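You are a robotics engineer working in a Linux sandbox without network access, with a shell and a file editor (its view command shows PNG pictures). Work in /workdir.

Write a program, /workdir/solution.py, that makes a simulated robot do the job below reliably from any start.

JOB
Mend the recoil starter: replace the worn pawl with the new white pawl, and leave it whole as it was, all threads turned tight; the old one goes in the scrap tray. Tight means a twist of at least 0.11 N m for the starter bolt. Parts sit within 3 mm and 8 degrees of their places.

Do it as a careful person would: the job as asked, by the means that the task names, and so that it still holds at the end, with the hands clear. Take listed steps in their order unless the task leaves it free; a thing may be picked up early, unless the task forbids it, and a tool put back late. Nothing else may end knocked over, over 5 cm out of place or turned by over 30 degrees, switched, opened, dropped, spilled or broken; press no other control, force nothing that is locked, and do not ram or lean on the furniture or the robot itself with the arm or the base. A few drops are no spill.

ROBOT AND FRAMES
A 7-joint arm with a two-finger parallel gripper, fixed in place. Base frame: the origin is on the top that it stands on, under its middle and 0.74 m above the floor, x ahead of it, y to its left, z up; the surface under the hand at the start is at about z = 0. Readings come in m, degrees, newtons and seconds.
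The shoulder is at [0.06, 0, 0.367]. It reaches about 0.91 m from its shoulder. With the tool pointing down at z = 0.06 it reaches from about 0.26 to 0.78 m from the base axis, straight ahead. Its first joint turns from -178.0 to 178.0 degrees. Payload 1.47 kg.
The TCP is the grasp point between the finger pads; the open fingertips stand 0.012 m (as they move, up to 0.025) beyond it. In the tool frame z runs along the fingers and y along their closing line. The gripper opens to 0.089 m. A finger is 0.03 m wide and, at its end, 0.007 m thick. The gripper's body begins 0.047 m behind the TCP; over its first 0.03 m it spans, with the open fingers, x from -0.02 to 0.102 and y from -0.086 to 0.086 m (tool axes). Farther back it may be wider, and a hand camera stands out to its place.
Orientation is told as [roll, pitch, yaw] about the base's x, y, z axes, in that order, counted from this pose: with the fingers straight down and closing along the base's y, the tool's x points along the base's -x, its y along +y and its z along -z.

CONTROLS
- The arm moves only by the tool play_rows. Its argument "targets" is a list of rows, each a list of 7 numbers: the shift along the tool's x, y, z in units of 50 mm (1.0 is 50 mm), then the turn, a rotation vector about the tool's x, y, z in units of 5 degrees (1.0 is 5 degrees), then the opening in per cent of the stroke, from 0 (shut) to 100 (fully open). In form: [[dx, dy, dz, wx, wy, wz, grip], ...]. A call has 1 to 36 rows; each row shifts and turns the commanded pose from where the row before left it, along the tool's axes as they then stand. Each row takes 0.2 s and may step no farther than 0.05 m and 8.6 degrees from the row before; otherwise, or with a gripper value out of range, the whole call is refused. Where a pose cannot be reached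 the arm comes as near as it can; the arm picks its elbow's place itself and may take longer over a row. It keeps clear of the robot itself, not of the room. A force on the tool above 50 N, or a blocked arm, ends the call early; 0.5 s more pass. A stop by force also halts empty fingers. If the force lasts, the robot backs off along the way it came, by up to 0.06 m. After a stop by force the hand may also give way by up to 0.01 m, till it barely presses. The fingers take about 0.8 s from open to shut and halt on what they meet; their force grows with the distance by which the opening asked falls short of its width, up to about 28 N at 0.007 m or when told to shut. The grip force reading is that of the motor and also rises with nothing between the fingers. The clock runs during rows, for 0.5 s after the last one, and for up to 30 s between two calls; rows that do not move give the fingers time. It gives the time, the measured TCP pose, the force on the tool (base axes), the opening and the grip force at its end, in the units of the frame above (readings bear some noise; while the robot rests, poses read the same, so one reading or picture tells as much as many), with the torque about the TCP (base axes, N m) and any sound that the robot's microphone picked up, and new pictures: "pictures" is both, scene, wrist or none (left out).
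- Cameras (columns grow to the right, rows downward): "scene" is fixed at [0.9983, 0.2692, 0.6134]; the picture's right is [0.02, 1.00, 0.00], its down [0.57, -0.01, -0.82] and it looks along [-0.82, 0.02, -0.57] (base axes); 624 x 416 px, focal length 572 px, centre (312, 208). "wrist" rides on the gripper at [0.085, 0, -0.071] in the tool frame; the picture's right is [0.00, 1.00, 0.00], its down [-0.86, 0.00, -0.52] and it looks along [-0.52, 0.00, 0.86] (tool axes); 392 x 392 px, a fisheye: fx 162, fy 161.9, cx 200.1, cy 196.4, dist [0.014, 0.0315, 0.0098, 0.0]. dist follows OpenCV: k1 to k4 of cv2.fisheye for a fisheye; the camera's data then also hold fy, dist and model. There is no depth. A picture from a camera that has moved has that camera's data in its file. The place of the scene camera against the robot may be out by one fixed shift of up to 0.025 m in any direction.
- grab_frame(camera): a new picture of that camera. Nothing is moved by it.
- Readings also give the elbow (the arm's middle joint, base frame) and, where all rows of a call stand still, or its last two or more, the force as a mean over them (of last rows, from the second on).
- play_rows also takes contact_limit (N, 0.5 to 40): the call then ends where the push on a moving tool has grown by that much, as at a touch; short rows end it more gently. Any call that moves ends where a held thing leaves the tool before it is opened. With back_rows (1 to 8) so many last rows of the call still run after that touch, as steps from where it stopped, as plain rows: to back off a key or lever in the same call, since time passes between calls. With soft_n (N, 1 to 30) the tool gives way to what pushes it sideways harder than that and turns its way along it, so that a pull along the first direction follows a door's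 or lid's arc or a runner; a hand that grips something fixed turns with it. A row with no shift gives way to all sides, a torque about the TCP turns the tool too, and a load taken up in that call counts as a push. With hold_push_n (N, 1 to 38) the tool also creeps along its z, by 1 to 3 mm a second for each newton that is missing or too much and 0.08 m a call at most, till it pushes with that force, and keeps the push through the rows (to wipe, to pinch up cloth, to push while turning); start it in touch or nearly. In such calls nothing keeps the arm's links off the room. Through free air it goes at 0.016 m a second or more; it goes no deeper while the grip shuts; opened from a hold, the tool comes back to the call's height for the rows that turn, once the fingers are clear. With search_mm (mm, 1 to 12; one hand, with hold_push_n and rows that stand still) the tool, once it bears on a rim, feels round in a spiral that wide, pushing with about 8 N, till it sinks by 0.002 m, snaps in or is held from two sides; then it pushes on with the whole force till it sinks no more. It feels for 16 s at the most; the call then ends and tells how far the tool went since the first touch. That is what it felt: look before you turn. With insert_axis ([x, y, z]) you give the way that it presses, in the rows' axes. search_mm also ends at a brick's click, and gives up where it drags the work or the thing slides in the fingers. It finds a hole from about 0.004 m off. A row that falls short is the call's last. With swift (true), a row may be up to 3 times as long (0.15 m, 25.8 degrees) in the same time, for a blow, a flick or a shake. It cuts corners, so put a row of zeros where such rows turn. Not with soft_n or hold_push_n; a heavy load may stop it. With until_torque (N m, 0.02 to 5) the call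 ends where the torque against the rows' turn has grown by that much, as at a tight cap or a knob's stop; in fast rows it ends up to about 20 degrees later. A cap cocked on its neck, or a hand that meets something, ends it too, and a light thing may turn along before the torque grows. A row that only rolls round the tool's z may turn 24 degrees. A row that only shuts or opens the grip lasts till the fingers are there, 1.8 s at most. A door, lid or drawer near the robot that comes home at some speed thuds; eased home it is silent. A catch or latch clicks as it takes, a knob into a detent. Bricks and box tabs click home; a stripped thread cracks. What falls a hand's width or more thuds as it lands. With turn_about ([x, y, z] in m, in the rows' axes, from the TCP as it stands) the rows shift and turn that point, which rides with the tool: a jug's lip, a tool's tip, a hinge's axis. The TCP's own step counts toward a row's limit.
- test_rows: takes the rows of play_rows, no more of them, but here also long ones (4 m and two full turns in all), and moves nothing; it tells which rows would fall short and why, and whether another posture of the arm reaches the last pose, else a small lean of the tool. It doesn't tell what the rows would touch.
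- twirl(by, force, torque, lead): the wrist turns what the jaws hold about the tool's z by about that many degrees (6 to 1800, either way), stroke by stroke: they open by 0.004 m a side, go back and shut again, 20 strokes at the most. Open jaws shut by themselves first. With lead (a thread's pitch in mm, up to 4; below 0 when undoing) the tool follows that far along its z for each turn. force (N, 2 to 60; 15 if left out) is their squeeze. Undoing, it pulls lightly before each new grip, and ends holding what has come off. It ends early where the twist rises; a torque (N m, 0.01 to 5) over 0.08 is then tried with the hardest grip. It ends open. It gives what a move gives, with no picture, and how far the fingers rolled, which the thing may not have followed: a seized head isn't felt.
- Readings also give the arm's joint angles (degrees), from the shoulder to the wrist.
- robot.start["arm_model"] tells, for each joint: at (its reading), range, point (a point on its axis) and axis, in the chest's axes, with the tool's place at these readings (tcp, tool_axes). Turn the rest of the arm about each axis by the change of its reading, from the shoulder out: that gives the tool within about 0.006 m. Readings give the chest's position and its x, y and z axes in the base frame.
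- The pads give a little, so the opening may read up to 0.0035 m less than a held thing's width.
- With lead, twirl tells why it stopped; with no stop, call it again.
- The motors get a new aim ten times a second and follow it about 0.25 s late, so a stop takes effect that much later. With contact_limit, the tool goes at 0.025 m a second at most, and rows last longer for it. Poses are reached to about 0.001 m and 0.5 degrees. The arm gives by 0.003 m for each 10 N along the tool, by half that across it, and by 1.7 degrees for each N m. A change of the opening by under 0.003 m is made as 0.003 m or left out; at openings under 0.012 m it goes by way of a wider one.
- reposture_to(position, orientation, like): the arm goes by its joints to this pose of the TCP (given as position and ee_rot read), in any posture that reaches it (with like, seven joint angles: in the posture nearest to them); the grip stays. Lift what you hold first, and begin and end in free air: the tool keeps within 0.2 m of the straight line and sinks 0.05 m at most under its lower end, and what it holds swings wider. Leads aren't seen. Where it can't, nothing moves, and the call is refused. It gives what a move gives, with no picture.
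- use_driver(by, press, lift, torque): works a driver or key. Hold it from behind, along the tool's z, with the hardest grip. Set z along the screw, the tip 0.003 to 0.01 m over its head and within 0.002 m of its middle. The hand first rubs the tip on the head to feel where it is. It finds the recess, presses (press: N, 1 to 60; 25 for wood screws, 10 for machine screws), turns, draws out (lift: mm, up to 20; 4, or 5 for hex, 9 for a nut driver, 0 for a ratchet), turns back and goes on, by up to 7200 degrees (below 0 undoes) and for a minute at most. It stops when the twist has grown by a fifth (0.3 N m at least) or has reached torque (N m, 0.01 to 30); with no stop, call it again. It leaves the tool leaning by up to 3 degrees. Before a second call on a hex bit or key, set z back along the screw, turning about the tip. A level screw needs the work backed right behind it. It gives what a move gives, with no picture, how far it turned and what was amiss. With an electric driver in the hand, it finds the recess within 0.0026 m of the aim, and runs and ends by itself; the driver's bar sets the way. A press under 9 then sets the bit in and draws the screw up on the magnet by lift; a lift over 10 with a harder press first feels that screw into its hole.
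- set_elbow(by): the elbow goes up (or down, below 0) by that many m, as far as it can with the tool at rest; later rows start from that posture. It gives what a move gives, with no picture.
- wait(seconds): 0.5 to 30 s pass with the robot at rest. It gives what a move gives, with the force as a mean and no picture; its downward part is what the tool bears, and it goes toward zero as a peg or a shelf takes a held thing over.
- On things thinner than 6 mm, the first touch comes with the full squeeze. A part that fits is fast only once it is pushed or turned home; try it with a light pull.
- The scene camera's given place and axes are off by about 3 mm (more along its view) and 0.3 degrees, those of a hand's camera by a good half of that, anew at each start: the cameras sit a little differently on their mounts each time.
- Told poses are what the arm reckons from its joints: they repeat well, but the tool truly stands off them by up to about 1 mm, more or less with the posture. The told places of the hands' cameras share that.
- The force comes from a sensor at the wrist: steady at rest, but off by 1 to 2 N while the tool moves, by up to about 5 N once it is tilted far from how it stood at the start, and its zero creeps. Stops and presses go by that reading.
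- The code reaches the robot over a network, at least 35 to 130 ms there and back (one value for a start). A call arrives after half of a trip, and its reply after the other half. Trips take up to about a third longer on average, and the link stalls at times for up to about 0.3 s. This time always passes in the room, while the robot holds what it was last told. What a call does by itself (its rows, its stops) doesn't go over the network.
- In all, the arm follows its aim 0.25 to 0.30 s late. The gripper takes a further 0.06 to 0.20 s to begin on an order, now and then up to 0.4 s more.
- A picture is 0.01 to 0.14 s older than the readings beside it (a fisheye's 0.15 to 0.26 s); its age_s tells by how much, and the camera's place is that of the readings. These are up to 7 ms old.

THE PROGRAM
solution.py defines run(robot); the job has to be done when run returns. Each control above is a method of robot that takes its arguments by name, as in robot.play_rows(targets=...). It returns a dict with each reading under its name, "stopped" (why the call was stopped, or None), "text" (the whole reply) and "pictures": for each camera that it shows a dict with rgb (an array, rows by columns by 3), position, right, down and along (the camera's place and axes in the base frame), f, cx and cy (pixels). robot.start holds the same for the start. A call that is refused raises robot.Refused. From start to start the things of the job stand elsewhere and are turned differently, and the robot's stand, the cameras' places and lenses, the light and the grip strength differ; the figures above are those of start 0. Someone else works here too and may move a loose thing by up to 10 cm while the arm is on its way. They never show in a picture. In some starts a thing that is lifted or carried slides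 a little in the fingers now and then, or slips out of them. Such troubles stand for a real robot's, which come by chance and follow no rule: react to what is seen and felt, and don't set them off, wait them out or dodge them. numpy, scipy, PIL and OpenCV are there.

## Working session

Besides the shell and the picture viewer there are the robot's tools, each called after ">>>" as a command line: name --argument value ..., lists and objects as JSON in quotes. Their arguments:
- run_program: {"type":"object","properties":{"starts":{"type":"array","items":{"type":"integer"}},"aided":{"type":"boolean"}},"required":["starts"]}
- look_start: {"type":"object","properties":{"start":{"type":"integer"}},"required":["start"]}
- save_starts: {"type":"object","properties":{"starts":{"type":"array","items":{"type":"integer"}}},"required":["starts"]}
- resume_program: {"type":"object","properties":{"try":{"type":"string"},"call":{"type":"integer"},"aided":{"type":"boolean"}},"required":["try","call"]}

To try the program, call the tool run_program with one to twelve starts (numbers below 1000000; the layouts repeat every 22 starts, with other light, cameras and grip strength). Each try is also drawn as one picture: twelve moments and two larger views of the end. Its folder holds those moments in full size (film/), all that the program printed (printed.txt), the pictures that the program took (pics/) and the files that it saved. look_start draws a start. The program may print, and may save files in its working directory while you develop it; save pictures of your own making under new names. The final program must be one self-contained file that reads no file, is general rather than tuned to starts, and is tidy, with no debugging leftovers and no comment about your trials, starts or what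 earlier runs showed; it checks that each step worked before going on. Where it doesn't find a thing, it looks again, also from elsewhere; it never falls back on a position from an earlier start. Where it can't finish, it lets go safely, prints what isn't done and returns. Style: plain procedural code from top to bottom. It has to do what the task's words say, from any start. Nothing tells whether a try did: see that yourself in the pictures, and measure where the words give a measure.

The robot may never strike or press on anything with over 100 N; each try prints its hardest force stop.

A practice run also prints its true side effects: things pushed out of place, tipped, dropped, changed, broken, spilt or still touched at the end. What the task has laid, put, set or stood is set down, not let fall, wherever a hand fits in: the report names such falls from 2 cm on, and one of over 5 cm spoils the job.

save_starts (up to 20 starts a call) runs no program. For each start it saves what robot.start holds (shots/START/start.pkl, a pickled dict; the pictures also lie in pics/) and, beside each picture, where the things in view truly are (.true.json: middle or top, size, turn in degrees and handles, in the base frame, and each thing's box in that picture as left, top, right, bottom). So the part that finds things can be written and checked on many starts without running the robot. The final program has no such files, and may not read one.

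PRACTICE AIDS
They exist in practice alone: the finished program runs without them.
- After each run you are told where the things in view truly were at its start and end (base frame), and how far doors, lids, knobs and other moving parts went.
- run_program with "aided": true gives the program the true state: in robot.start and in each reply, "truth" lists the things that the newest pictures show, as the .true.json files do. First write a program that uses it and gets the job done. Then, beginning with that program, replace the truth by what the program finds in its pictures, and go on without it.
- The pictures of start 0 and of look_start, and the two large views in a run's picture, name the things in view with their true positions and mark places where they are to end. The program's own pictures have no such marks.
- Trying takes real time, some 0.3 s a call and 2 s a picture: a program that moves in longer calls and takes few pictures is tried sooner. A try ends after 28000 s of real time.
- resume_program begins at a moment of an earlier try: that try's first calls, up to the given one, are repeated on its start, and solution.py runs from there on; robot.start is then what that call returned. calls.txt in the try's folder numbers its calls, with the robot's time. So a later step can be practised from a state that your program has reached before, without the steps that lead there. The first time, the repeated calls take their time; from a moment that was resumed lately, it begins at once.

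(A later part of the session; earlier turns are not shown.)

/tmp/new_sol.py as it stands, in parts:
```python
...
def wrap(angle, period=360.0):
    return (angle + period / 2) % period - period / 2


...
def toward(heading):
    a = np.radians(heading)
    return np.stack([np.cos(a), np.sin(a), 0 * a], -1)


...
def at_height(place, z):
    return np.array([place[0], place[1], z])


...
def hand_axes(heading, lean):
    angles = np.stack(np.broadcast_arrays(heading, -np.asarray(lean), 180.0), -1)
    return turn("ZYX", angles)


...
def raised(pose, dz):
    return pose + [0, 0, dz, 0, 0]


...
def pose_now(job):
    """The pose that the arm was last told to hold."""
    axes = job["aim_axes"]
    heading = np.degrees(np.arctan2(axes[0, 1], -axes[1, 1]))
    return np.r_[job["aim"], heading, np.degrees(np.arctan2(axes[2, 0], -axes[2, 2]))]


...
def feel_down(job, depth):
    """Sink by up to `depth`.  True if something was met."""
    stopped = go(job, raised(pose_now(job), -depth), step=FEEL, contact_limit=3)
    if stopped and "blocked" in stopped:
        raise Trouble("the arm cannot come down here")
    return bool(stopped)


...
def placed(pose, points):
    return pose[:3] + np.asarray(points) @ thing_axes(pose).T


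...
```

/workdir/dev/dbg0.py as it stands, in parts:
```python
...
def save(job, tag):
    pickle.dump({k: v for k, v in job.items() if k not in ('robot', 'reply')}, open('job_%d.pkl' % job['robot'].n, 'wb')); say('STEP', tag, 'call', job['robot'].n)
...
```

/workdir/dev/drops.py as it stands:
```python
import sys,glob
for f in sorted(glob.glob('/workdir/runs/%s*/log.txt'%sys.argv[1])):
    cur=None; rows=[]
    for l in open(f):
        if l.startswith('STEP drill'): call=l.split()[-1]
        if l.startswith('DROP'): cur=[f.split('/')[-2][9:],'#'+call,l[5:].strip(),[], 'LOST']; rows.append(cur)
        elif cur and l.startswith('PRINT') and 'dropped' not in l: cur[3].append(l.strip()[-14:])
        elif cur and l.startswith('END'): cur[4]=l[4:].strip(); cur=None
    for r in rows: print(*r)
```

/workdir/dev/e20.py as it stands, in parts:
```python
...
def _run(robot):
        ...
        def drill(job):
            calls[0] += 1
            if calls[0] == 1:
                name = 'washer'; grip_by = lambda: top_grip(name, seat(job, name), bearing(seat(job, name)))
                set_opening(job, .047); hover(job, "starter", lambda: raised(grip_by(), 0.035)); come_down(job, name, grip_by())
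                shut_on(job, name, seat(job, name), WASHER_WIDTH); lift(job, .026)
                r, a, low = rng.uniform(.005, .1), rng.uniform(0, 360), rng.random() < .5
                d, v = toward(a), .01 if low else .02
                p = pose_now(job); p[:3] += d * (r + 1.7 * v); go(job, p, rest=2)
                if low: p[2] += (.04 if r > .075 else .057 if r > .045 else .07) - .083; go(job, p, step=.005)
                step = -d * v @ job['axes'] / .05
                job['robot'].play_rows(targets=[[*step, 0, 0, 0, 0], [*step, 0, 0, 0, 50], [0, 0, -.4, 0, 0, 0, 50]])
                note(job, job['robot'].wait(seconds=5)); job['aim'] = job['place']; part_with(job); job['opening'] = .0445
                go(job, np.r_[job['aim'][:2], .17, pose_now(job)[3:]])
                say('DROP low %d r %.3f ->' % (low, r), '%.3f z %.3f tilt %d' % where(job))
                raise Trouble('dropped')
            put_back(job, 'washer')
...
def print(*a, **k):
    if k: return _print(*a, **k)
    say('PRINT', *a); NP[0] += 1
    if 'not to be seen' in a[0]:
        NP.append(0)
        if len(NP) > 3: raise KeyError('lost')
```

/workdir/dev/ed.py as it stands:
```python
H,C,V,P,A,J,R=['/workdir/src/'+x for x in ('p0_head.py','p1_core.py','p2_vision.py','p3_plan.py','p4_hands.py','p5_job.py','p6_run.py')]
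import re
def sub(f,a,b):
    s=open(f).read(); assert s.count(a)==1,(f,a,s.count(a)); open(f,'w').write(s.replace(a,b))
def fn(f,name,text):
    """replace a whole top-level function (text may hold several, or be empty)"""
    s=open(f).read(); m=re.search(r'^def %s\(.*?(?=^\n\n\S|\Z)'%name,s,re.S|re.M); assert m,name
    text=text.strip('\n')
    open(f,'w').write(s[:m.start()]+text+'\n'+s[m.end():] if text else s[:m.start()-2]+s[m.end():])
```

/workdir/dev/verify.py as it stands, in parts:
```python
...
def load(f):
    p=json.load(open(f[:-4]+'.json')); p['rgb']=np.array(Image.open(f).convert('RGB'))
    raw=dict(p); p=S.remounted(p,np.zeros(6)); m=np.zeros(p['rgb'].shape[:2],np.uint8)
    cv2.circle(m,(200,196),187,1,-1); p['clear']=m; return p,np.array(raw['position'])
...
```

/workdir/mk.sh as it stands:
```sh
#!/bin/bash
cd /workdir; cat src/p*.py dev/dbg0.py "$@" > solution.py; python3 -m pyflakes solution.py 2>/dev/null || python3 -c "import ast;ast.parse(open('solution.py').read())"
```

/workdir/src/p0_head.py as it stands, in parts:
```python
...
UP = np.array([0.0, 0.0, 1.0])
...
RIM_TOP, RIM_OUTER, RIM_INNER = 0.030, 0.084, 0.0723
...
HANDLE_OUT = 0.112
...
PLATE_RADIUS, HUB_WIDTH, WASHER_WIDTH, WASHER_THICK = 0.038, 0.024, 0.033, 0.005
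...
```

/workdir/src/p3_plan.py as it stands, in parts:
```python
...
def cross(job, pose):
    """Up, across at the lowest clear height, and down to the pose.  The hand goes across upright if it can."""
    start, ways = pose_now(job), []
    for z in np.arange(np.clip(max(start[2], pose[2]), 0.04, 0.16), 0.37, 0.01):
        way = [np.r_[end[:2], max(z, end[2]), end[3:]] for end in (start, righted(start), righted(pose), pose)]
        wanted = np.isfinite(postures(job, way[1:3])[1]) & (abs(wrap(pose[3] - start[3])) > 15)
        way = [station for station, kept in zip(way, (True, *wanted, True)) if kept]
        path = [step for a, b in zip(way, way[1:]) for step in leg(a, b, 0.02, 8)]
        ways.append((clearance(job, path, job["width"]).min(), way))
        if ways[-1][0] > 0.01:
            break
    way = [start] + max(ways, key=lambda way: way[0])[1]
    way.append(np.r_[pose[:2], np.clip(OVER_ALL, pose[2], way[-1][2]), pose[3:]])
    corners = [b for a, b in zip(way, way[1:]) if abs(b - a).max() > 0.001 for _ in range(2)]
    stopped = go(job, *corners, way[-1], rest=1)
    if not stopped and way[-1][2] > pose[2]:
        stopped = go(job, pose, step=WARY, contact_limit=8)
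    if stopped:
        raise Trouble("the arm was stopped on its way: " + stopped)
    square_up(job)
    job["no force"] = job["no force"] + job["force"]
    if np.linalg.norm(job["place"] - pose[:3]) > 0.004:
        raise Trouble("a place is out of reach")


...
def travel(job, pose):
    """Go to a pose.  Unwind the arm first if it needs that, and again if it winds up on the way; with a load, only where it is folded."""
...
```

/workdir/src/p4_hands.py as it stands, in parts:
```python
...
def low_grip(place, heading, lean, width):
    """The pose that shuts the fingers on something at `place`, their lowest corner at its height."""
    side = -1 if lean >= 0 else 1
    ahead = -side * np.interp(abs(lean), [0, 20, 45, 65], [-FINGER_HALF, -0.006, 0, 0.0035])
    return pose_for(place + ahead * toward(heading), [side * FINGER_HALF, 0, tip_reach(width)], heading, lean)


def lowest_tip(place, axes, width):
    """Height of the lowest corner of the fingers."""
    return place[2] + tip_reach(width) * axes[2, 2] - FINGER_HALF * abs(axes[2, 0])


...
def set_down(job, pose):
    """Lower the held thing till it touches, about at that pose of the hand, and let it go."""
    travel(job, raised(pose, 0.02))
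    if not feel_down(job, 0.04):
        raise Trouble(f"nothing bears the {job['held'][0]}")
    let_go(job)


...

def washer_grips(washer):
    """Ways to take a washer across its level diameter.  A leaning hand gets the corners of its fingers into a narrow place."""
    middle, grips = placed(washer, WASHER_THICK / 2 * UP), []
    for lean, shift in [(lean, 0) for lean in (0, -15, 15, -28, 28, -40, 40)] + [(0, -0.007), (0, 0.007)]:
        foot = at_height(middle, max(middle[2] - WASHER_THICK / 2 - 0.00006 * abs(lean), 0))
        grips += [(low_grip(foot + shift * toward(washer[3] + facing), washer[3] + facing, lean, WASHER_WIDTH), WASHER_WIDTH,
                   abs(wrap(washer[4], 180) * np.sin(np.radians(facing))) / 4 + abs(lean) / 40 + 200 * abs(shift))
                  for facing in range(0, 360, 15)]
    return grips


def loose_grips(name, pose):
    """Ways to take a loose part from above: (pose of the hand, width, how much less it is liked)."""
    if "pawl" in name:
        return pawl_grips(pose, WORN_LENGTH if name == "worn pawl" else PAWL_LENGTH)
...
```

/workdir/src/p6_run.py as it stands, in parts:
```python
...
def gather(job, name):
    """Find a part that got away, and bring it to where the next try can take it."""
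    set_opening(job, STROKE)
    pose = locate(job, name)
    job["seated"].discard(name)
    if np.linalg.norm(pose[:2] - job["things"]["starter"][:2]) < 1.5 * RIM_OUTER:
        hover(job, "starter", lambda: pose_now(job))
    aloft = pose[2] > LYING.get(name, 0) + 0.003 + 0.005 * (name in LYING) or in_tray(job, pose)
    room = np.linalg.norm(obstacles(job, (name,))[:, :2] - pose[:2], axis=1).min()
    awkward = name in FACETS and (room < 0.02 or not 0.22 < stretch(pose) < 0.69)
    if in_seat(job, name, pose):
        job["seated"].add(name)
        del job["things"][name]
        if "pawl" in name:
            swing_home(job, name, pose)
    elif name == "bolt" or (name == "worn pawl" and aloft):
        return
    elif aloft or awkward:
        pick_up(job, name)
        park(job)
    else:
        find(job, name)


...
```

```bash
cd /workdir; f() { sed -n "/STEP drill call $2/,\$p" runs/067_start$1/log.txt | sed -n '/DROP/,$p' | grep -A1 "= locate\|take washer\|PRINT" | grep -v "^--\|free_hand\|hover\|dropped" | sed 's/ q \[.*\] / /; s/ M .*//' | cut -c1-150 | head -$3; echo; }; f 2123 152 4; f 2119 336 4; f 2108 302 4; f 2105 412 12; for r in 2107 2114; do grep -B3 "passed its limit" runs/067_start$r/log.txt | cut -c1-185; echo; done
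```

```text
   = locate [  0.311   -0.0129   0.0151 240.1435 282.1953]
#179 take washer [  0.311   -0.0129   0.0151 240.1435 282.1953] [  0.3063  -0.0211   0.0379 420.1435   0.    ] 0.0330
    #180 play[3] 371.6 [0.3066, -0.0212, 0.0533] [60.1  0. ] err [ 0.3 -0.1  0.5] F [-0.1, 0.4, 1.5]
PRINT Trying again: the fingers do not come down beside the washer

   = locate [  0.2831   0.267    0.0163 -14.6746  77.7134]
#367 take washer [  0.2831   0.267    0.0163 -14.6746  77.7134] [  0.274    0.2694   0.0391 -14.6746   0.    ] 0.0330
    #368 play[3] 736.0 [0.2747, 0.27, 0.0538] [-14.7   0. ] err [0.6 0.5 0.2] F [0.9, -0.4, 0.6]
PRINT Trying again: the fingers do not come down beside the washer

   = locate [  0.3227   0.2267   0.0176 130.6467  79.6029]
#365 take washer [  0.3227   0.2267   0.0176 130.6467  79.6029] [  0.3243   0.2248   0.0402 310.6467   0.    ] 0.0330
    #366 play[3] 744.8 [0.3241, 0.2249, 0.0538] [-49.4   0. ] err [-0.2  0.1  0.1] F [0.8, -0.4, 0.5]
PRINT Trying again: the fingers do not come down beside the washer

   = locate [  0.377   -0.0034   0.0011 297.6564  -5.1955]
#437 take washer [  0.377   -0.0034   0.0011 297.6564  -5.1955] [  0.3768  -0.0106   0.0258 627.6564   0.    ] 0.0330
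    #438 play[3] 910.5 [0.3772, -0.011, 0.0235] [-92.3  -0. ] err [ 0.3 -0.4 -0. ] F [0.0, 0.3, -0.4]
PRINT Trying again: a place is out of reach
   = locate [0.4533 0.1773 0.0015 0.0714 3.8501]
#455 find washer
#463 take washer [0.4533 0.1777 0.     0.     0.    ] [  0.4533   0.1777   0.0247 599.5074   0.    ] 0.0330
    #464 play[3] 972.3 [0.4533, 0.1772, 0.0502] [-120.5   -0. ] err [ 0.2 -0.3  0.2] F [0.4, 0.5, 0.1]
PRINT Trying again: the fingers do not come down beside the washer
   = locate [  0.4532   0.1779   0.0014 120.0352   4.1962]
#472 find washer
#479 take washer [0.4532 0.1785 0.     0.     0.    ] [  0.4532   0.1785   0.0247 599.5074   0.    ] 0.0330

#638 set_down [  0.4268   0.258    0.0295  35.1186 -30.    ]
    #639 play 1293.0 [0.427, 0.2569, 0.0798] [ 35.1 -30. ] err [ 0.2 -0.9  0.2] F [-0.8, 0.1, -0.3] M 0.04 w 0.0328 q [3, 50, 38, 99, -28, 74, 19] 
    #640 play[8] 1295.9 [0.4277, 0.2576, 0.0487] [ 35.1 -30. ] err [ 0.8 -0.3 -0.7] F [-1.0, -0.1, -0.3] M 0.05 w 0.0328 q [4, 54, 36, 98, -30, 72, 20] 
    #642 play[3] 1300.4 [0.4281, 0.258, 0.0336] [ 35.1 -30. ] err [1.1 0.1 1.6] F [-0.1, -0.1, 5.4] M 0.03 w 0.0 q [21, 49, 16, 98, -13, 65, 9] stopped in row 14: the force on the tool 

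    #414 play[3] 810.1 [0.3485, 0.1216, 0.0607] [122. -15.] err [-0.2  0.2  0.2] F [0.4, 0.1, 0.7] M -0.02 w 0.0449 q [22, 15, 1, 154, -62, 17, -39] stopped in row 26: the force on the 
    #415 play 810.9 [0.3486, 0.1215, 0.0627] [122. -15.] err [-0.1  0.1  0.2] F [0.9, 0.0, 0.1] M -0.03 w 0.0449 q [22, 14, 1, 155, -61, 17, -40] 
#415 shut_on washer [  0.3485   0.1216   0.034  122.0285  12.6204] 0.0330
    #416 set_opening 812.7 [0.3491, 0.1219, 0.0642] [122. -15.] err [0.4 0.5 1.7] F [0.9, -0.2, -0.2] M -0.03 w 0.0 q [22, 14, 1, 155, -60, 17, -40] stopped in row 1: the force on the t
```

```bash
cd /workdir && sed -n '/^#437 take/,/^#44[0-9] locate/p' runs/067_start2105/log.txt | cut -c1-170 | head -16
```

```text
#437 take washer [  0.377   -0.0034   0.0011 297.6564  -5.1955] [  0.3768  -0.0106   0.0258 627.6564   0.    ] 0.0330
    #438 play[3] 910.5 [0.3772, -0.011, 0.0235] [-92.3  -0. ] err [ 0.3 -0.4 -0. ] F [0.0, 0.3, -0.4] M -0.01 w 0.0453 q [-7, 24, 0, 156, -21, 0, 106] stopped in row 27: 
    #439 play 911.5 [0.3768, -0.0111, 0.0257] [-92.3  -0. ] err [-0.  -0.4  0.1] F [0.2, 0.4, -0.4] M -0.01 w 0.0453 q [-8, 24, 1, 156, -21, 0, 106] 
#439 shut_on washer [  0.377   -0.0034   0.0009 297.6564  -5.1955] 0.0330
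    #440 set_opening 912.7 [0.3769, -0.0111, 0.0257] [-92.3  -0. ] err [ 0.1 -0.4  0.1] F [0.5, 0.3, -0.2] M -0.01 w 0.0327 q [-8, 24, 1, 156, -21, 0, 106] 
    #441 play[5] 914.2 [0.3766, -0.0113, 0.0407] [-92.3  -0. ] err [-0.2 -0.5  0.1] F [0.2, 0.3, -0.5] M -0.01 w 0.0327 q [-11, 20, 4, 157, -20, 3, 105] 
#441 park
#441 set_down [  0.4496   0.1833   0.0253 114.4219   4.4   ]
    #442 play 921.9 [0.4504, 0.1827, 0.0767] [114.4   4.4] err [ 0.7 -0.5  1.1] F [0.4, 0.4, -0.7] M 0.0 w 0.0327 q [-33, 39, 52, 133, -52, 33, -55] 
    #443 play[8] 924.7 [0.4516, 0.184, 0.0492] [114.4   4.4] err [1.7 0.6 1.6] F [1.9, 0.0, 4.9] M 0.03 w 0.0327 q [-29, 43, 46, 131, -57, 30, -52] 
PRINT Trying again: a place is out of reach
#444 free_hand
    #445 play[5] 927.9 [0.4498, 0.1824, 0.0661] [114.4   4.4] err [-0.1 -0.8 -1.5] F [0.1, 0.2, -0.5] M 0.0 w 0.0327 q [-1, 27, 22, 136, -15, 20, -81] 
    #446 play[3] 930.8 [0.4506, 0.183, 0.053] [114.4   4.4] err [ 0.6 -0.2 -1.3] F [0.3, 0.3, -0.1] M 0.0 w 0.0327 q [0, 29, 20, 135, -17, 18, -80] stopped in row 11: the
    #447 set_opening 932.4 [0.4505, 0.183, 0.053] [114.4   4.4] err [ 0.5 -0.2 -1.3] F [0.0, 0.3, -0.4] M -0.01 w 0.0411 q [0, 29, 20, 135, -17, 18, -80] 
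    #448 play[8] 935.4 [0.4496, 0.1831, 0.1128] [114.4   4.4] err [-0.3 -0.1 -1.5] F [0.2, 0.4, -0.4] M -0.01 w 0.0411 q [-6, 19, 28, 137, -9, 26, -85] 
```

```bash
cd /workdir && python3 - <<'E'
exec(open('/workdir/dev/ed.py').read())
fn(A, 'washer_grips', '''def washer_grips(washer):
    """Ways to take a washer across its level diameter.

    A leaning hand gets the corners of its fingers into a narrow place; their very edges will do for a washer that stands on end.
    """
    middle, tilt, grips = placed(washer, WASHER_THICK / 2 * UP), abs(wrap(washer[4], 180)), []
    ways = [(lean, 0) for lean in (0, 15, 28, 40)] + [(0, shift) for shift in (0.007, 0.011, 0.014)]
    for lean, shift in ways + [(-lean, -shift) for lean, shift in ways[1:]]:
        foot = at_height(middle, max(middle[2] - WASHER_THICK / 2 - 0.00006 * abs(lean), 0))
        dislike = abs(lean) / 40 + (shift / 0.007) ** 2 * (2.5 - tilt / 45)
        grips += [(low_grip(foot + shift * toward(washer[3] + facing), washer[3] + facing, lean, WASHER_WIDTH), WASHER_WIDTH,
                   dislike + tilt * abs(np.sin(np.radians(facing))) / 4) for facing in range(0, 360, 15)]
    return grips
''')
sub(R, "< 1.5 * RIM_OUTER:", "< 2 * HANDLE_OUT:")
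sub('/workdir/dev/e20.py', "rng.uniform(.005, .1), rng", "rng.uniform(.005, .07) if k % 3 == 2 else rng.uniform(.083, .095), rng")
E
./mk.sh dev/e20.py; ./ck | sed -n '1p;$p'
```

```text
unused []
smoke ok
```

>>> run_program --starts '[2205,2208,2211,2213,2219]' --aided true

```text
start 2205: the program ran to its end; ended at 1353 s after 690 calls; force stops 0; side effects: none; picture: runs/068_start2205/film.png
truly, at the start (base frame, m): recoil starter middle [0.232, 0.251, 0.031], turned 1.0 degrees; white pawl middle [0.371, 0.406, 0.011], turned -60.0 degrees; guide plate middle [0.224, 0.251, 0.051], turned 1.0 degrees; brake washer middle [0.224, 0.251, 0.059], turned 1.0 degrees; starter bolt middle [0.224, 0.251, 0.057], turned 1.0 degrees; scrap top [0.437, 0.547, 0.004], turned 35.0 degrees; pawl block middle [0.493, 0.416, 0.008], turned 35.0 degrees; scrap tray middle [0.437, 0.547, 0.015], turned 35.0 degrees; starter leaflet middle [0.123, 0.612, 0.133], turned 35.0 degrees
truly, at the end (base frame, m): recoil starter middle [0.233, 0.252, 0.031], turned 3.0 degrees; white pawl middle [0.186, 0.417, 0.006], turned -64.0 degrees; guide plate middle [0.224, 0.251, 0.051], turned 3.0 degrees; brake washer middle [0.225, 0.251, 0.06], turned -170.0 degrees; starter bolt middle [0.5, 0.406, 0.022], turned 13.0 degrees; scrap top [0.437, 0.547, 0.004], turned 35.0 degrees; pawl block middle [0.493, 0.415, 0.008], turned 35.0 degrees; scrap tray middle [0.437, 0.547, 0.015], turned 35.0 degrees
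[3, 0, 0, 0, 0, 0, 0, 0, 0, 0]

start 2208: the program ran to its end; ended at 1227 s after 661 calls; force stops 0; side effects: none; picture: runs/068_start2208/film.png
truly, at the start (base frame, m): recoil starter middle [0.303, 0.331, 0.031], turned 31.0 degrees; white pawl middle [0.547, 0.359, 0.011], turned -172.0 degrees; guide plate middle [0.296, 0.327, 0.051], turned 31.0 degrees; brake washer middle [0.296, 0.327, 0.059], turned 31.0 degrees; starter bolt middle [0.296, 0.327, 0.057], turned 31.0 degrees; worn pawl middle [0.314, 0.352, 0.032], turned 31.0 degrees; scrap top [0.43, 0.542, 0.004], turned 37.0 degrees; starter leaflet middle [-0.017, 0.468, 0.133], turned 26.0 degrees; scrap tray middle [0.43, 0.542, 0.015], turned 37.0 degrees
truly, at the end (base frame, m): recoil starter middle [0.299, 0.332, 0.031], turned 32.0 degrees; white pawl middle [0.453, 0.316, 0.006], turned -128.0 degrees; guide plate middle [0.293, 0.327, 0.051], turned 32.0 degrees; brake washer middle [0.292, 0.328, 0.06], turned 86.0 degrees; starter bolt middle [0.498, 0.403, 0.022], turned 14.0 degrees; worn pawl middle [0.311, 0.353, 0.032], turned 34.0 degrees; scrap top [0.43, 0.542, 0.004], turned 37.0 degrees; pawl block middle [0.491, 0.412, 0.008], turned 37.0 degrees; scrap tray middle [0.43, 0.542, 0.015], turned 37.0 degrees; starter leaflet middle [-0.017, 0.468, 0.133], turned 26.0 degrees
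[0, 0, 0, 0, 0, 0, 0, 0, 1, 0]

start 2211: the program ran to its end; ended at 1586 s after 804 calls; force stops 0; side effects: none; picture: runs/068_start2211/film.png
truly, at the start (base frame, m): recoil starter middle [0.367, 0.055, 0.031], turned -20.0 degrees; white pawl middle [0.739, 0.06, 0.011], turned -110.0 degrees; guide plate middle [0.359, 0.058, 0.051], turned -20.0 degrees; brake washer middle [0.359, 0.058, 0.059], turned -20.0 degrees; starter bolt middle [0.359, 0.058, 0.057], turned -20.0 degrees; scrap top [0.691, 0.17, 0.004], turned -1.0 degrees; starter leaflet middle [0.471, 0.413, 0.133], turned 0.0 degrees; scrap tray middle [0.691, 0.17, 0.015], turned -1.0 degrees
truly, at the end (base frame, m): recoil starter middle [0.39, 0.05, 0.031], turned -30.0 degrees; white pawl middle [0.423, 0.216, 0.006], turned -107.0 degrees; guide plate middle [0.383, 0.054, 0.051], turned -28.0 degrees; brake washer middle [0.383, 0.054, 0.06], turned -177.0 degrees; starter bolt middle [0.658, 0.018, 0.022], turned -27.0 degrees; scrap top [0.691, 0.17, 0.004], turned -1.0 degrees; pawl block middle [0.658, 0.03, 0.008], turned -1.0 degrees; starter leaflet middle [0.471, 0.413, 0.133], turned 0.0 degrees; scrap tray middle [0.691, 0.17, 0.015], turned -1.0 degrees; length of timber middle [-0.036, 0.341, 0.019], turned 86.0 degrees
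[1, 1, 0, 0, 0, 1, 0, 0, 0, 0]

start 2213: the program ran to its end; ended at 1445 s after 722 calls; force stops 0; side effects: none; picture: runs/068_start2213/film.png
truly, at the start (base frame, m): recoil starter middle [0.329, -0.409, 0.031], turned 43.0 degrees; white pawl middle [0.2, 0.092, 0.011], turned 18.0 degrees; guide plate middle [0.323, -0.414, 0.051], turned 43.0 degrees; brake washer middle [0.323, -0.414, 0.059], turned 43.0 degrees; starter bolt middle [0.323, -0.414, 0.057], turned 43.0 degrees; worn pawl middle [0.336, -0.386, 0.032], turned 43.0 degrees; scrap top [0.231, -0.138, 0.004], turned 163.0 degrees; scrap tray middle [0.231, -0.138, 0.015], turned 163.0 degrees; pawl block middle [0.256, 0.066, 0.008], turned 124.0 degrees
truly, at the end (base frame, m): recoil starter middle [0.33, -0.412, 0.031], turned 44.0 degrees; white pawl middle [0.312, -0.445, 0.032], turned -134.0 degrees; white pawl middle [0.318, -0.26, 0.006], turned -61.0 degrees; guide plate middle [0.323, -0.417, 0.051], turned 45.0 degrees; brake washer middle [0.324, -0.418, 0.06], turned 83.0 degrees; starter bolt middle [0.266, 0.073, 0.022], turned 63.0 degrees; scrap top [0.231, -0.138, 0.004], turned 163.0 degrees; starter leaflet middle [0.022, -0.407, 0.133], turned 92.0 degrees; scrap tray middle [0.231, -0.138, 0.015], turned 163.0 degrees; length of timber middle [0.168, -0.747, 0.019], turned -169.0 degrees; pawl block middle [0.256, 0.066, 0.008], turned 124.0 degrees
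[1, 0, 0, 0, 0, 0, 0, 0, 0, 2]

start 2219: the program ran to its end; ended at 1130 s after 564 calls; force stops 1, the hardest at 50 N; side effects: st housing is still touched; picture: runs/068_start2219/film.png
truly, at the start (base frame, m): recoil starter middle [0.251, -0.116, 0.031], turned -51.0 degrees; white pawl middle [0.106, -0.294, 0.011], turned -124.0 degrees; guide plate middle [0.246, -0.109, 0.051], turned -51.0 degrees; brake washer middle [0.246, -0.109, 0.059], turned -51.0 degrees; starter bolt middle [0.246, -0.109, 0.057], turned -51.0 degrees; worn pawl middle [0.273, -0.124, 0.032], turned -51.0 degrees; scrap top [0.419, -0.28, 0.004], turned -56.0 degrees; pawl block middle [0.286, -0.333, 0.008], turned -56.0 degrees; scrap tray middle [0.419, -0.28, 0.015], turned -56.0 degrees
truly, at the end (base frame, m): 
[0, 1, 0, 9]
```

```bash
cd /workdir && python3 dev/drops.py 068 > /tmp/d.txt; wc -l < /tmp/d.txt; grep -v "tilt [0-9]* \[\] True" /tmp/d.txt | cut -c1-200; echo; grep "z 0.01[0-9] tilt [0-9]* \[\] True" /tmp/d.txt | cut -c1-70
```

```text
41
2205 #120 low 0 r 0.088 -> 0.102 z 0.003 tilt 180 ['ide the washer', 'ide the washer', 'ide the washer'] True 3 0.001 z 0.060 tilt 180
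2208 #540 low 1 r 0.040 -> 0.054 z 0.034 tilt 153 ['in the fingers'] True 1 0.001 z 0.060 tilt 180
2211 #190 low 1 r 0.089 -> 0.096 z 0.017 tilt 90 ['s the tool got'] True 1 0.001 z 0.060 tilt 180
2211 #263 low 0 r 0.089 -> 0.114 z 0.003 tilt 0 ['om the fingers'] True 1 0.001 z 0.060 tilt 0
2211 #523 low 0 r 0.050 -> 0.057 z 0.035 tilt 171 ['om the fingers'] True 1 0.001 z 0.060 tilt 180
2213 #131 low 1 r 0.087 -> 9.000 z 9.000 tilt 9 ['in the fingers'] True 1 0.001 z 0.060 tilt 180
2213 #631 low 0 r 0.084 -> 0.100 z 0.003 tilt 0 ['om the fingers', 'in the fingers'] True 2 0.001 z 0.060 tilt 0
2219 #222 low 0 r 0.087 -> 0.152 z 0.003 tilt 0 ['t in its place'] True 1 0.001 z 0.060 tilt 0
2219 #378 low 0 r 0.089 -> 9.000 z 9.000 tilt 9 ['ide the washer', 'ide the washer', 'ide the washer', 'ide the washer', 'ide the washer', 'ide the washer', 'ide the washer', 'ide the washer', 'ide th

2211 #461 low 1 r 0.092 -> 0.090 z 0.017 tilt 104 [] True 0 0.000 z 0.
```

```bash
cd /workdir; f() { sed -n "/STEP drill call $2/,\$p" runs/068_start$1/log.txt | sed -n '/DROP/,$p' | grep -A1 "take washer" | grep -v "^--" | sed 's/ err .* q / /; s/take washer//; s/stopped in.*//' | tr -s ' ' | cut -c1-130 | head -$3; echo; }; f 2219 378 8; grep "T brake" runs/068_start2219/log.txt | tail -1; sed -n '/STEP drill call 190/,/STEP drill call 263/p' runs/068_start2211/log.txt | grep -B5 "s the tool got" | tr -s ' ' | cut -c1-190
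```

```text
#407 [ 0.2542 -0.2181 0. 0. 0. ] [ 0.2542 -0.2181 0.0247 308.2449 0. ] 0.0330
 #408 play[3] 823.2 [0.2548, -0.2183, 0.0534] [-51.8 0. ] [-37, 14, -6, 162, 21, 4, -12] 
#425 [ 0.2545 -0.2176 0. 0. 0. ] [ 0.2545 -0.2176 0.0247 308.296 0. ] 0.0330
 #426 play[3] 859.8 [0.2544, -0.2185, 0.053] [-51.7 0. ] [-52, 14, 2, 163, -6, 3, 8] 
#444 [ 0.254 -0.2177 0. 0. 0. ] [ 0.254 -0.2177 0.0247 308.3108 0. ] 0.0330
 #445 play[3] 897.5 [0.2545, -0.2184, 0.0534] [-51.7 0. ] [-56, 14, 4, 163, -15, 3, 14] 
#463 [ 0.2537 -0.218 0. 0. 0. ] [ 0.2537 -0.218 0.0247 308.2475 0. ] 0.0330
 #464 play[3] 936.9 [0.2539, -0.2178, 0.0532] [-51.8 -0. ] [-68, 15, 10, 161, -37, 4, 31] 

    T brake washer [0.248, -0.11, 0.06] -180.0 0 [0.057, 0.062]
 #223 play[5] 483.5 [0.2752, -0.0082, 0.0526] [30.7 0. ] err [-0.2 -0.3 -0.4] F [0.1, -0.2, 0.1] M 0.0 w 0.0336 q [6, 10, -20, 175, -38, -6, -6] 
#223 park
#223 set_down [ 0.5271 0.1312 0.006 -76.8813 45. ]
 #224 play 490.5 [0.5275, 0.131, 0.1025] [-76.9 45. ] err [ 0.4 -0.2 -0.4] F [-0.2, -0.1, 0.3] M 0.03 w 0.0336 q [52, 39, -22, 112, -36, 54, 137] 
 #225 play[8] 496.6 [0.5269, 0.1314, 0.028] [-76.9 45. ] err [-0.1 0.1 0.2] F [-0.4, -0.1, 1.3] M 0.02 w 0.0336 q [50, 50, -21, 108, -35, 48, 141] stopped in row 26: the force on the tool ch
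PRINT Trying again: the arm was stopped on its way: stopped in row 26: the force on the tool changed by as much as was asked; the commanded pose now lies on the row's line, as far along as t
```

```bash
cd /workdir && python3 - <<'E'
exec(open('/workdir/dev/ed.py').read())
sub(R, "(room < 0.02 or", "(room < 0.034 or")
sub(A, '''    travel(job, raised(pose, 0.02))
    if not feel_down(job, 0.04):''', '''    travel(job, raised(pose, 0.02 - min(lowest_tip(pose, hand_axes(*pose[3:]), job["width"]), 0)))
    if not feel_down(job, 0.04):''')
sub(P, '''    """Up, across at the lowest clear height, and down to the pose.  The hand goes across upright if it can."""
    start, ways = pose_now(job), []
    for z in np.arange(np.clip(max(start[2], pose[2]), 0.04, 0.16), 0.37, 0.01):''',
'''    """Up, across at the lowest clear height, and down to the pose.  The hand goes across upright if it can.

    With its wrist straight the arm may stray from its way, so it then rises higher.
    """
    start, ways = pose_now(job), []
    unsteady = abs(job["reply"]["joint angles"][5]) < 8 and np.linalg.norm(pose[:2] - start[:2]) > 0.06
    for z in np.arange(np.clip(max(start[2], pose[2]), 0.13 if unsteady else 0.04, 0.16), 0.37, 0.01):''')
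E
./mk.sh dev/e20.py; ./ck | sed -n '1p;$p'
```

```text
unused []
smoke ok
```

>>> run_program --starts '[2237,2233,2241,2243]' --aided true

```text
start 2237: the program ran to its end; ended at 956 s after 453 calls; force stops 1, the hardest at 58 N; side effects: st housing is still touched; picture: runs/069_start2237/film.png
truly, at the start (base frame, m): recoil starter middle [0.334, 0.089, 0.031], turned 3.0 degrees; white pawl middle [0.498, -0.085, 0.006], turned 100.0 degrees; guide plate middle [0.326, 0.088, 0.051], turned 3.0 degrees; brake washer middle [0.326, 0.088, 0.059], turned 3.0 degrees; starter bolt middle [0.326, 0.088, 0.057], turned 3.0 degrees; worn pawl middle [0.355, 0.101, 0.032], turned 3.0 degrees; scrap top [0.665, 0.133, 0.004], turned -5.0 degrees; pawl block middle [0.532, -0.056, 0.008], turned -13.0 degrees; scrap tray middle [0.665, 0.133, 0.015], turned -5.0 degrees
truly, at the end (base frame, m): recoil starter middle [0.333, 0.089, 0.031], turned 3.0 degrees; white pawl middle [0.695, -0.027, 0.006], turned 162.0 degrees; guide plate middle [0.325, 0.088, 0.051], turned 3.0 degrees; brake washer middle [0.348, 0.003, 0.017], turned -155.0 degrees; starter bolt middle [0.529, -0.067, 0.022], turned -37.0 degrees; worn pawl middle [0.353, 0.102, 0.032], turned 5.0 degrees; scrap top [0.665, 0.133, 0.004], turned -5.0 degrees; pawl block middle [0.532, -0.056, 0.008], turned -13.0 degrees; scrap tray middle [0.665, 0.133, 0.015], turned -5.0 degrees; starter leaflet middle [0.314, 0.403, 0.133], turned 1.0 degrees
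[0, 0, 2, 9]

start 2233: the program ran to its end; ended at 1571 s after 761 calls; force stops 0; side effects: none; picture: runs/069_start2233/film.png
truly, at the start (base frame, m): recoil starter middle [0.367, 0.055, 0.031], turned -20.0 degrees; white pawl middle [0.739, 0.06, 0.011], turned -110.0 degrees; guide plate middle [0.359, 0.058, 0.051], turned -20.0 degrees; brake washer middle [0.359, 0.058, 0.059], turned -20.0 degrees; starter bolt middle [0.359, 0.058, 0.057], turned -20.0 degrees; scrap top [0.691, 0.17, 0.004], turned -1.0 degrees; pawl block middle [0.659, 0.03, 0.008], turned -1.0 degrees
truly, at the end (base frame, m): recoil starter middle [0.366, 0.057, 0.031], turned -24.0 degrees; white pawl middle [0.551, 0.005, 0.006], turned -167.0 degrees; guide plate middle [0.359, 0.06, 0.051], turned 21.0 degrees; brake washer middle [0.358, 0.06, 0.06], turned -138.0 degrees; starter bolt middle [0.659, 0.019, 0.022], turned -27.0 degrees; scrap top [0.691, 0.17, 0.004], turned -1.0 degrees; starter leaflet middle [0.471, 0.413, 0.133], turned 0.0 degrees; pawl block middle [0.659, 0.03, 0.008], turned -1.0 degrees; scrap tray middle [0.691, 0.17, 0.015], turned -1.0 degrees; length of timber middle [-0.036, 0.341, 0.019], turned 86.0 degrees
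[0, 0, 1, 0, 0, 0, 0, 4, 0, 0]

start 2241: the program ran to its end; ended at 3128 s after 1422 calls; force stops 2, the hardest at 88 N; side effects: st washer on the floor; picture: runs/069_start2241/film.png
truly, at the start (base frame, m): recoil starter middle [0.251, -0.116, 0.031], turned -51.0 degrees; white pawl middle [0.218, -0.094, 0.032], turned 129.0 degrees; white pawl middle [0.106, -0.294, 0.011], turned -124.0 degrees; guide plate middle [0.246, -0.109, 0.051], turned -51.0 degrees; brake washer middle [0.246, -0.109, 0.059], turned -51.0 degrees; starter bolt middle [0.246, -0.109, 0.057], turned -51.0 degrees; scrap top [0.419, -0.28, 0.004], turned -56.0 degrees; pawl block middle [0.286, -0.333, 0.008], turned -56.0 degrees
truly, at the end (base frame, m): recoil starter middle [0.252, -0.116, 0.031], turned -50.0 degrees; white pawl middle [0.373, -0.395, 0.006], turned 145.0 degrees; guide plate middle [0.247, -0.11, 0.051], turned -50.0 degrees; starter bolt middle [0.276, -0.341, 0.022], turned -86.0 degrees; worn pawl middle [0.274, -0.124, 0.032], turned -50.0 degrees; scrap top [0.419, -0.28, 0.004], turned -56.0 degrees; pawl block middle [0.286, -0.333, 0.008], turned -56.0 degrees; scrap tray middle [0.419, -0.28, 0.015], turned -56.0 degrees; starter leaflet middle [0.421, 0.041, 0.133], turned -56.0 degrees
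CRASH KeyError('lost')

start 2243: the program ran to its end; ended at 822 s after 348 calls; force stops 0; side effects: st housing is still touched; picture: runs/069_start2243/film.png
truly, at the start (base frame, m): recoil starter middle [0.228, -0.152, 0.031], turned -48.0 degrees; white pawl middle [0.194, -0.132, 0.032], turned 132.0 degrees; white pawl middle [0.259, -0.308, 0.011], turned 146.0 degrees; guide plate middle [0.223, -0.146, 0.051], turned -48.0 degrees; brake washer middle [0.223, -0.146, 0.059], turned -48.0 degrees; starter bolt middle [0.223, -0.146, 0.057], turned -48.0 degrees; worn pawl middle [0.251, -0.159, 0.032], turned -48.0 degrees; scrap top [0.456, -0.31, 0.004], turned -48.0 degrees; pawl block middle [0.332, -0.382, 0.008], turned -48.0 degrees; scrap tray middle [0.456, -0.31, 0.015], turned -48.0 degrees
truly, at the end (base frame, m): recoil starter middle [0.227, -0.151, 0.031], turned -48.0 degrees; white pawl middle [0.194, -0.132, 0.032], turned 132.0 degrees; white pawl middle [0.389, -0.441, 0.006], turned 140.0 degrees; guide plate middle [0.222, -0.145, 0.051], turned -48.0 degrees; brake washer middle [0.134, -0.176, 0.003], turned -76.0 degrees; starter bolt middle [0.324, -0.389, 0.022], turned -85.0 degrees; worn pawl middle [0.25, -0.159, 0.032], turned -48.0 degrees; pawl block middle [0.332, -0.381, 0.008], turned -48.0 degrees; starter leaflet middle [0.424, 0.034, 0.133], turned -60.0 degrees; scrap tray middle [0.456, -0.31, 0.015], turned -48.0 degrees
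[0, 9]
```

```bash
cd /workdir && python3 dev/drops.py 069 > /tmp/d.txt; wc -l < /tmp/d.txt; grep -v "tilt [0-9]* \[\] True" /tmp/d.txt | cut -c1-160; echo; grep "z 0.01[0-9] tilt [0-9]* \[\] True" /tmp/d.txt | cut -c1-70
```

```text
23
2233 #236 low 0 r 0.006 -> 0.109 z 0.003 tilt 0 ['om the fingers'] True 1 0.001 z 0.060 tilt 0
2233 #530 low 0 r 0.090 -> 0.101 z 0.030 tilt 180 ['in the fingers', 'in the fingers', 'in the fingers', 'in the fingers'] True 4 0.000 z 0.060 tilt 180
2237 #218 low 1 r 0.063 -> 0.066 z 0.032 tilt 169 ['in the fingers', 'in the fingers'] True 2 0.000 z 0.060 tilt 180
2237 #311 low 1 r 0.088 -> 0.088 z 0.017 tilt 105 ['ide the washer', 'ide the washer', 'ide the washer', 'ide the washer', 'ide the washer', 'ide the washer', '
2241 #341 low 0 r 0.087 -> 0.117 z 0.003 tilt 0 ['om the fingers'] True 1 0.000 z 0.060 tilt 0
2241 #475 low 0 r 0.054 -> 0.049 z 0.039 tilt 42 ['om the fingers', 'om the fingers'] True 2 0.001 z 0.060 tilt 0
2241 #594 low 1 r 0.084 -> 9.000 z 9.000 tilt 9 ['ide the washer', 'ide the washer', 'ide the washer', 'ide the washer', 'ide the washer', 'ide the washer', 'in
2241 #826 low 1 r 0.016 -> 0.020 z 0.056 tilt 30 ['om the fingers', 'e measured one', 'not to be seen', 'e measured one', 's out of reach', 'not to be seen', 's
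2243 #177 low 0 r 0.087 -> 0.093 z 0.003 tilt 0 ['ide the washer', 'ide the washer', 'ide the washer', 'ide the washer', 'ide the washer', 'ide the washer', 'id

2233 #702 low 1 r 0.086 -> 0.091 z 0.016 tilt 115 [] True 0 0.001 z 0.
```

```bash
cd /workdir; for r in 2241 2237; do grep -B3 "passed its limit" runs/069_start$r/log.txt | sed 's/ M [-0-9.]* / /; s/the force on the tool//; s/(the readings.*//' | tr -s ' ' | cut -c1-215; echo; done
```

```text
 #710 play[3] 1522.2 [0.1563, -0.1661, 0.0289] [-165.8 28. ] err [ 0.1 -0.3 -0.1] F [-1.2, -0.6, 0.6] w 0.0452 q [-22, 20, -22, 164, -53, 20, 175] stopped in row 26: changed by as much as was ask
 #711 play 1523.1 [0.1567, -0.1662, 0.0304] [-165.8 28. ] err [ 0.5 -0.3 -0.5] F [-0.3, -0.2, 0.4] w 0.0452 q [-22, 20, -22, 164, -52, 21, 175] 
#711 shut_on washer [ 0.1538 -0.1662 0.0018 59.2164 4.2032] 0.0330
 #712 set_opening 1524.5 [0.1581, -0.166, 0.0335] [-165.8 28. ] err [ 1.9 -0.1 2.6] F [-0.3, 1.1, 6.4] w 0.0 q [-22, 19, -22, 164, -51, 22, 174] stopped in row 1: passed its limit at 83 N (the 
--
 #1175 play 2565.6 [0.4018, -0.2964, 0.1288] [-126.4 0. ] err [-0.1 0.2 -0.2] F [-0.3, 0.0, 0.3] w 0.0889 q [-53, 17, 11, 132, -6, 31, 90] 
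#1176 spot_fallen washer . [ 0.374 -0.404 0. 0. 0. ]
 = spot_fallen ([ 0.3583 -0.2569 0.0237 58.179 16.8567], 0.1993)
 #1177 play 2574.9 [0.7139, -0.117, 0.2576] [-119.3 -2. ] err [ 0.4 -1.2 -1.2] F [-4.8, -0.7, 1.0] w 0.0889 q [-24, 42, 22, 71, -14, 66, 116] stopped in row 23: passed its limit at 88 N (the
PRINT Trying again: the arm was stopped on its way: stopped in row 23: passed its limit at 88 N 

 #246 play[3] 496.7 [0.2642, 0.1093, 0.056] [ -4.7 -15. ] err [ 1. -0.3 0.4] F [0.6, -0.5, 1.1] w 0.0451 q [45, 11, -16, 163, 32, 22, 3] stopped in row 27: changed by as much as was ask
 #247 play 497.6 [0.2637, 0.1095, 0.0579] [ -4.7 -15. ] err [ 0.4 -0.1 0.2] F [0.1, -0.1, -0.1] w 0.0451 q [45, 10, -16, 163, 30, 22, 4] 
#247 shut_on washer [ 0.2624 0.1097 0.0302 175.2913 12.436 ] 0.0330
 #248 set_opening 498.9 [0.2651, 0.1099, 0.0601] [ -4.7 -15. ] err [1.8 0.3 2.4] F [-0.2, -0.1, -0.2] w 0.0 q [45, 10, -17, 163, 30, 23, 5] stopped in row 1: passed its limit at 58 N (the 
```

```bash
cd /workdir; grep -n "def leaning_board" -A17 src/p2_vision.py | cut -d- -f2- ; grep -n '"leaflet"' src/*.py | cut -c1-90; python3 - <<'E'
import pickle, glob, numpy as np
np.set_printoptions(suppress=True, precision=3)
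j=pickle.load(open('/workdir/runs/069_start2241/job_826.pkl','rb')); p=j['leaflet']; d=lambda x: np.asarray(x)@p[:3]+p[3]
b=j['fixed'][np.linalg.norm(j['fixed'][:,:2],axis=1)>.3]
print(p,'hit',d([.714,-.117,.257]),'board',d(b).min(),d(b).max(),b[:,2].max(),'bench',d(j['grid'][j['bench']]).max(), {k:round(float(d(v[:3])),2) for k,v in j['things'].items()})
E
sed -n '/^#1176/,/^#118[0-9] gather/p' runs/069_start2241/log.txt | wc -l; python3 -c "
from PIL import Image
Image.open('/workdir/runs/069_start2241/pics/000_scene.png').save('/tmp/m.png')"
```

```text
358:def leaning_board(face, back, grid, bare):
    """The leaflet, filled in from the points on its face: its points, and the upright plane through its foot."""
    across, slope = np.cross(UP, back), UP + np.tan(np.radians(LEAFLET_LEAN)) * back
    foot = face.mean(0) - face[:, 2].mean() * slope
    steps = np.arange(-0.45, 0.451, 0.01)
    covered = ndimage.label(on_grid(grid, bare, foot + 0.015 * back + steps[:, None] * across) == 0)[0]
    steps = steps[covered == covered[len(steps) // 2]]
    board = [foot + step * across + z * slope for step in steps for z in np.arange(0, 0.28, 0.025)]
    return np.array(board), np.r_[back, -back @ foot]


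def on_grid(grid, values, places):
    cells = (np.atleast_2d(places)[..., :2] - grid[0, 0, :2]) / (grid[0, 1, 0] - grid[0, 0, 0])
    return ndimage.map_coordinates(np.float32(values), [cells[..., 1], cells[..., 0]], order=0)


def guesses(pictures, name, pose, fallen):
    """The poses that a mark may stand for.  A fallen part may lie in more ways."""
src/p3_plan.py:143:        return abs(angles[2]) > 80 and "leaflet" in job and (angles[3] 
src/p3_plan.py:386:    board, job["leaflet"] = leaning_board(face, back, job["grid"], job[
src/p3_plan.py:389:    in_front = job["grid"] @ job["leaflet"][:3] + job["leaflet"][3] < 0
src/p4_hands.py:247:    things, plane = job["things"], job["leaflet"]
[ 0.829  0.559  0.    -0.276] hit 0.2505622126039697 board 0.0 0.15877132402714716 0.27499999999999997 bench 0.31551969674279534 {'starter': -0.13, 'tray': -0.09, 'block': -0.23, 'pawl': -0.19, 'bolt': -0.24}
14
```

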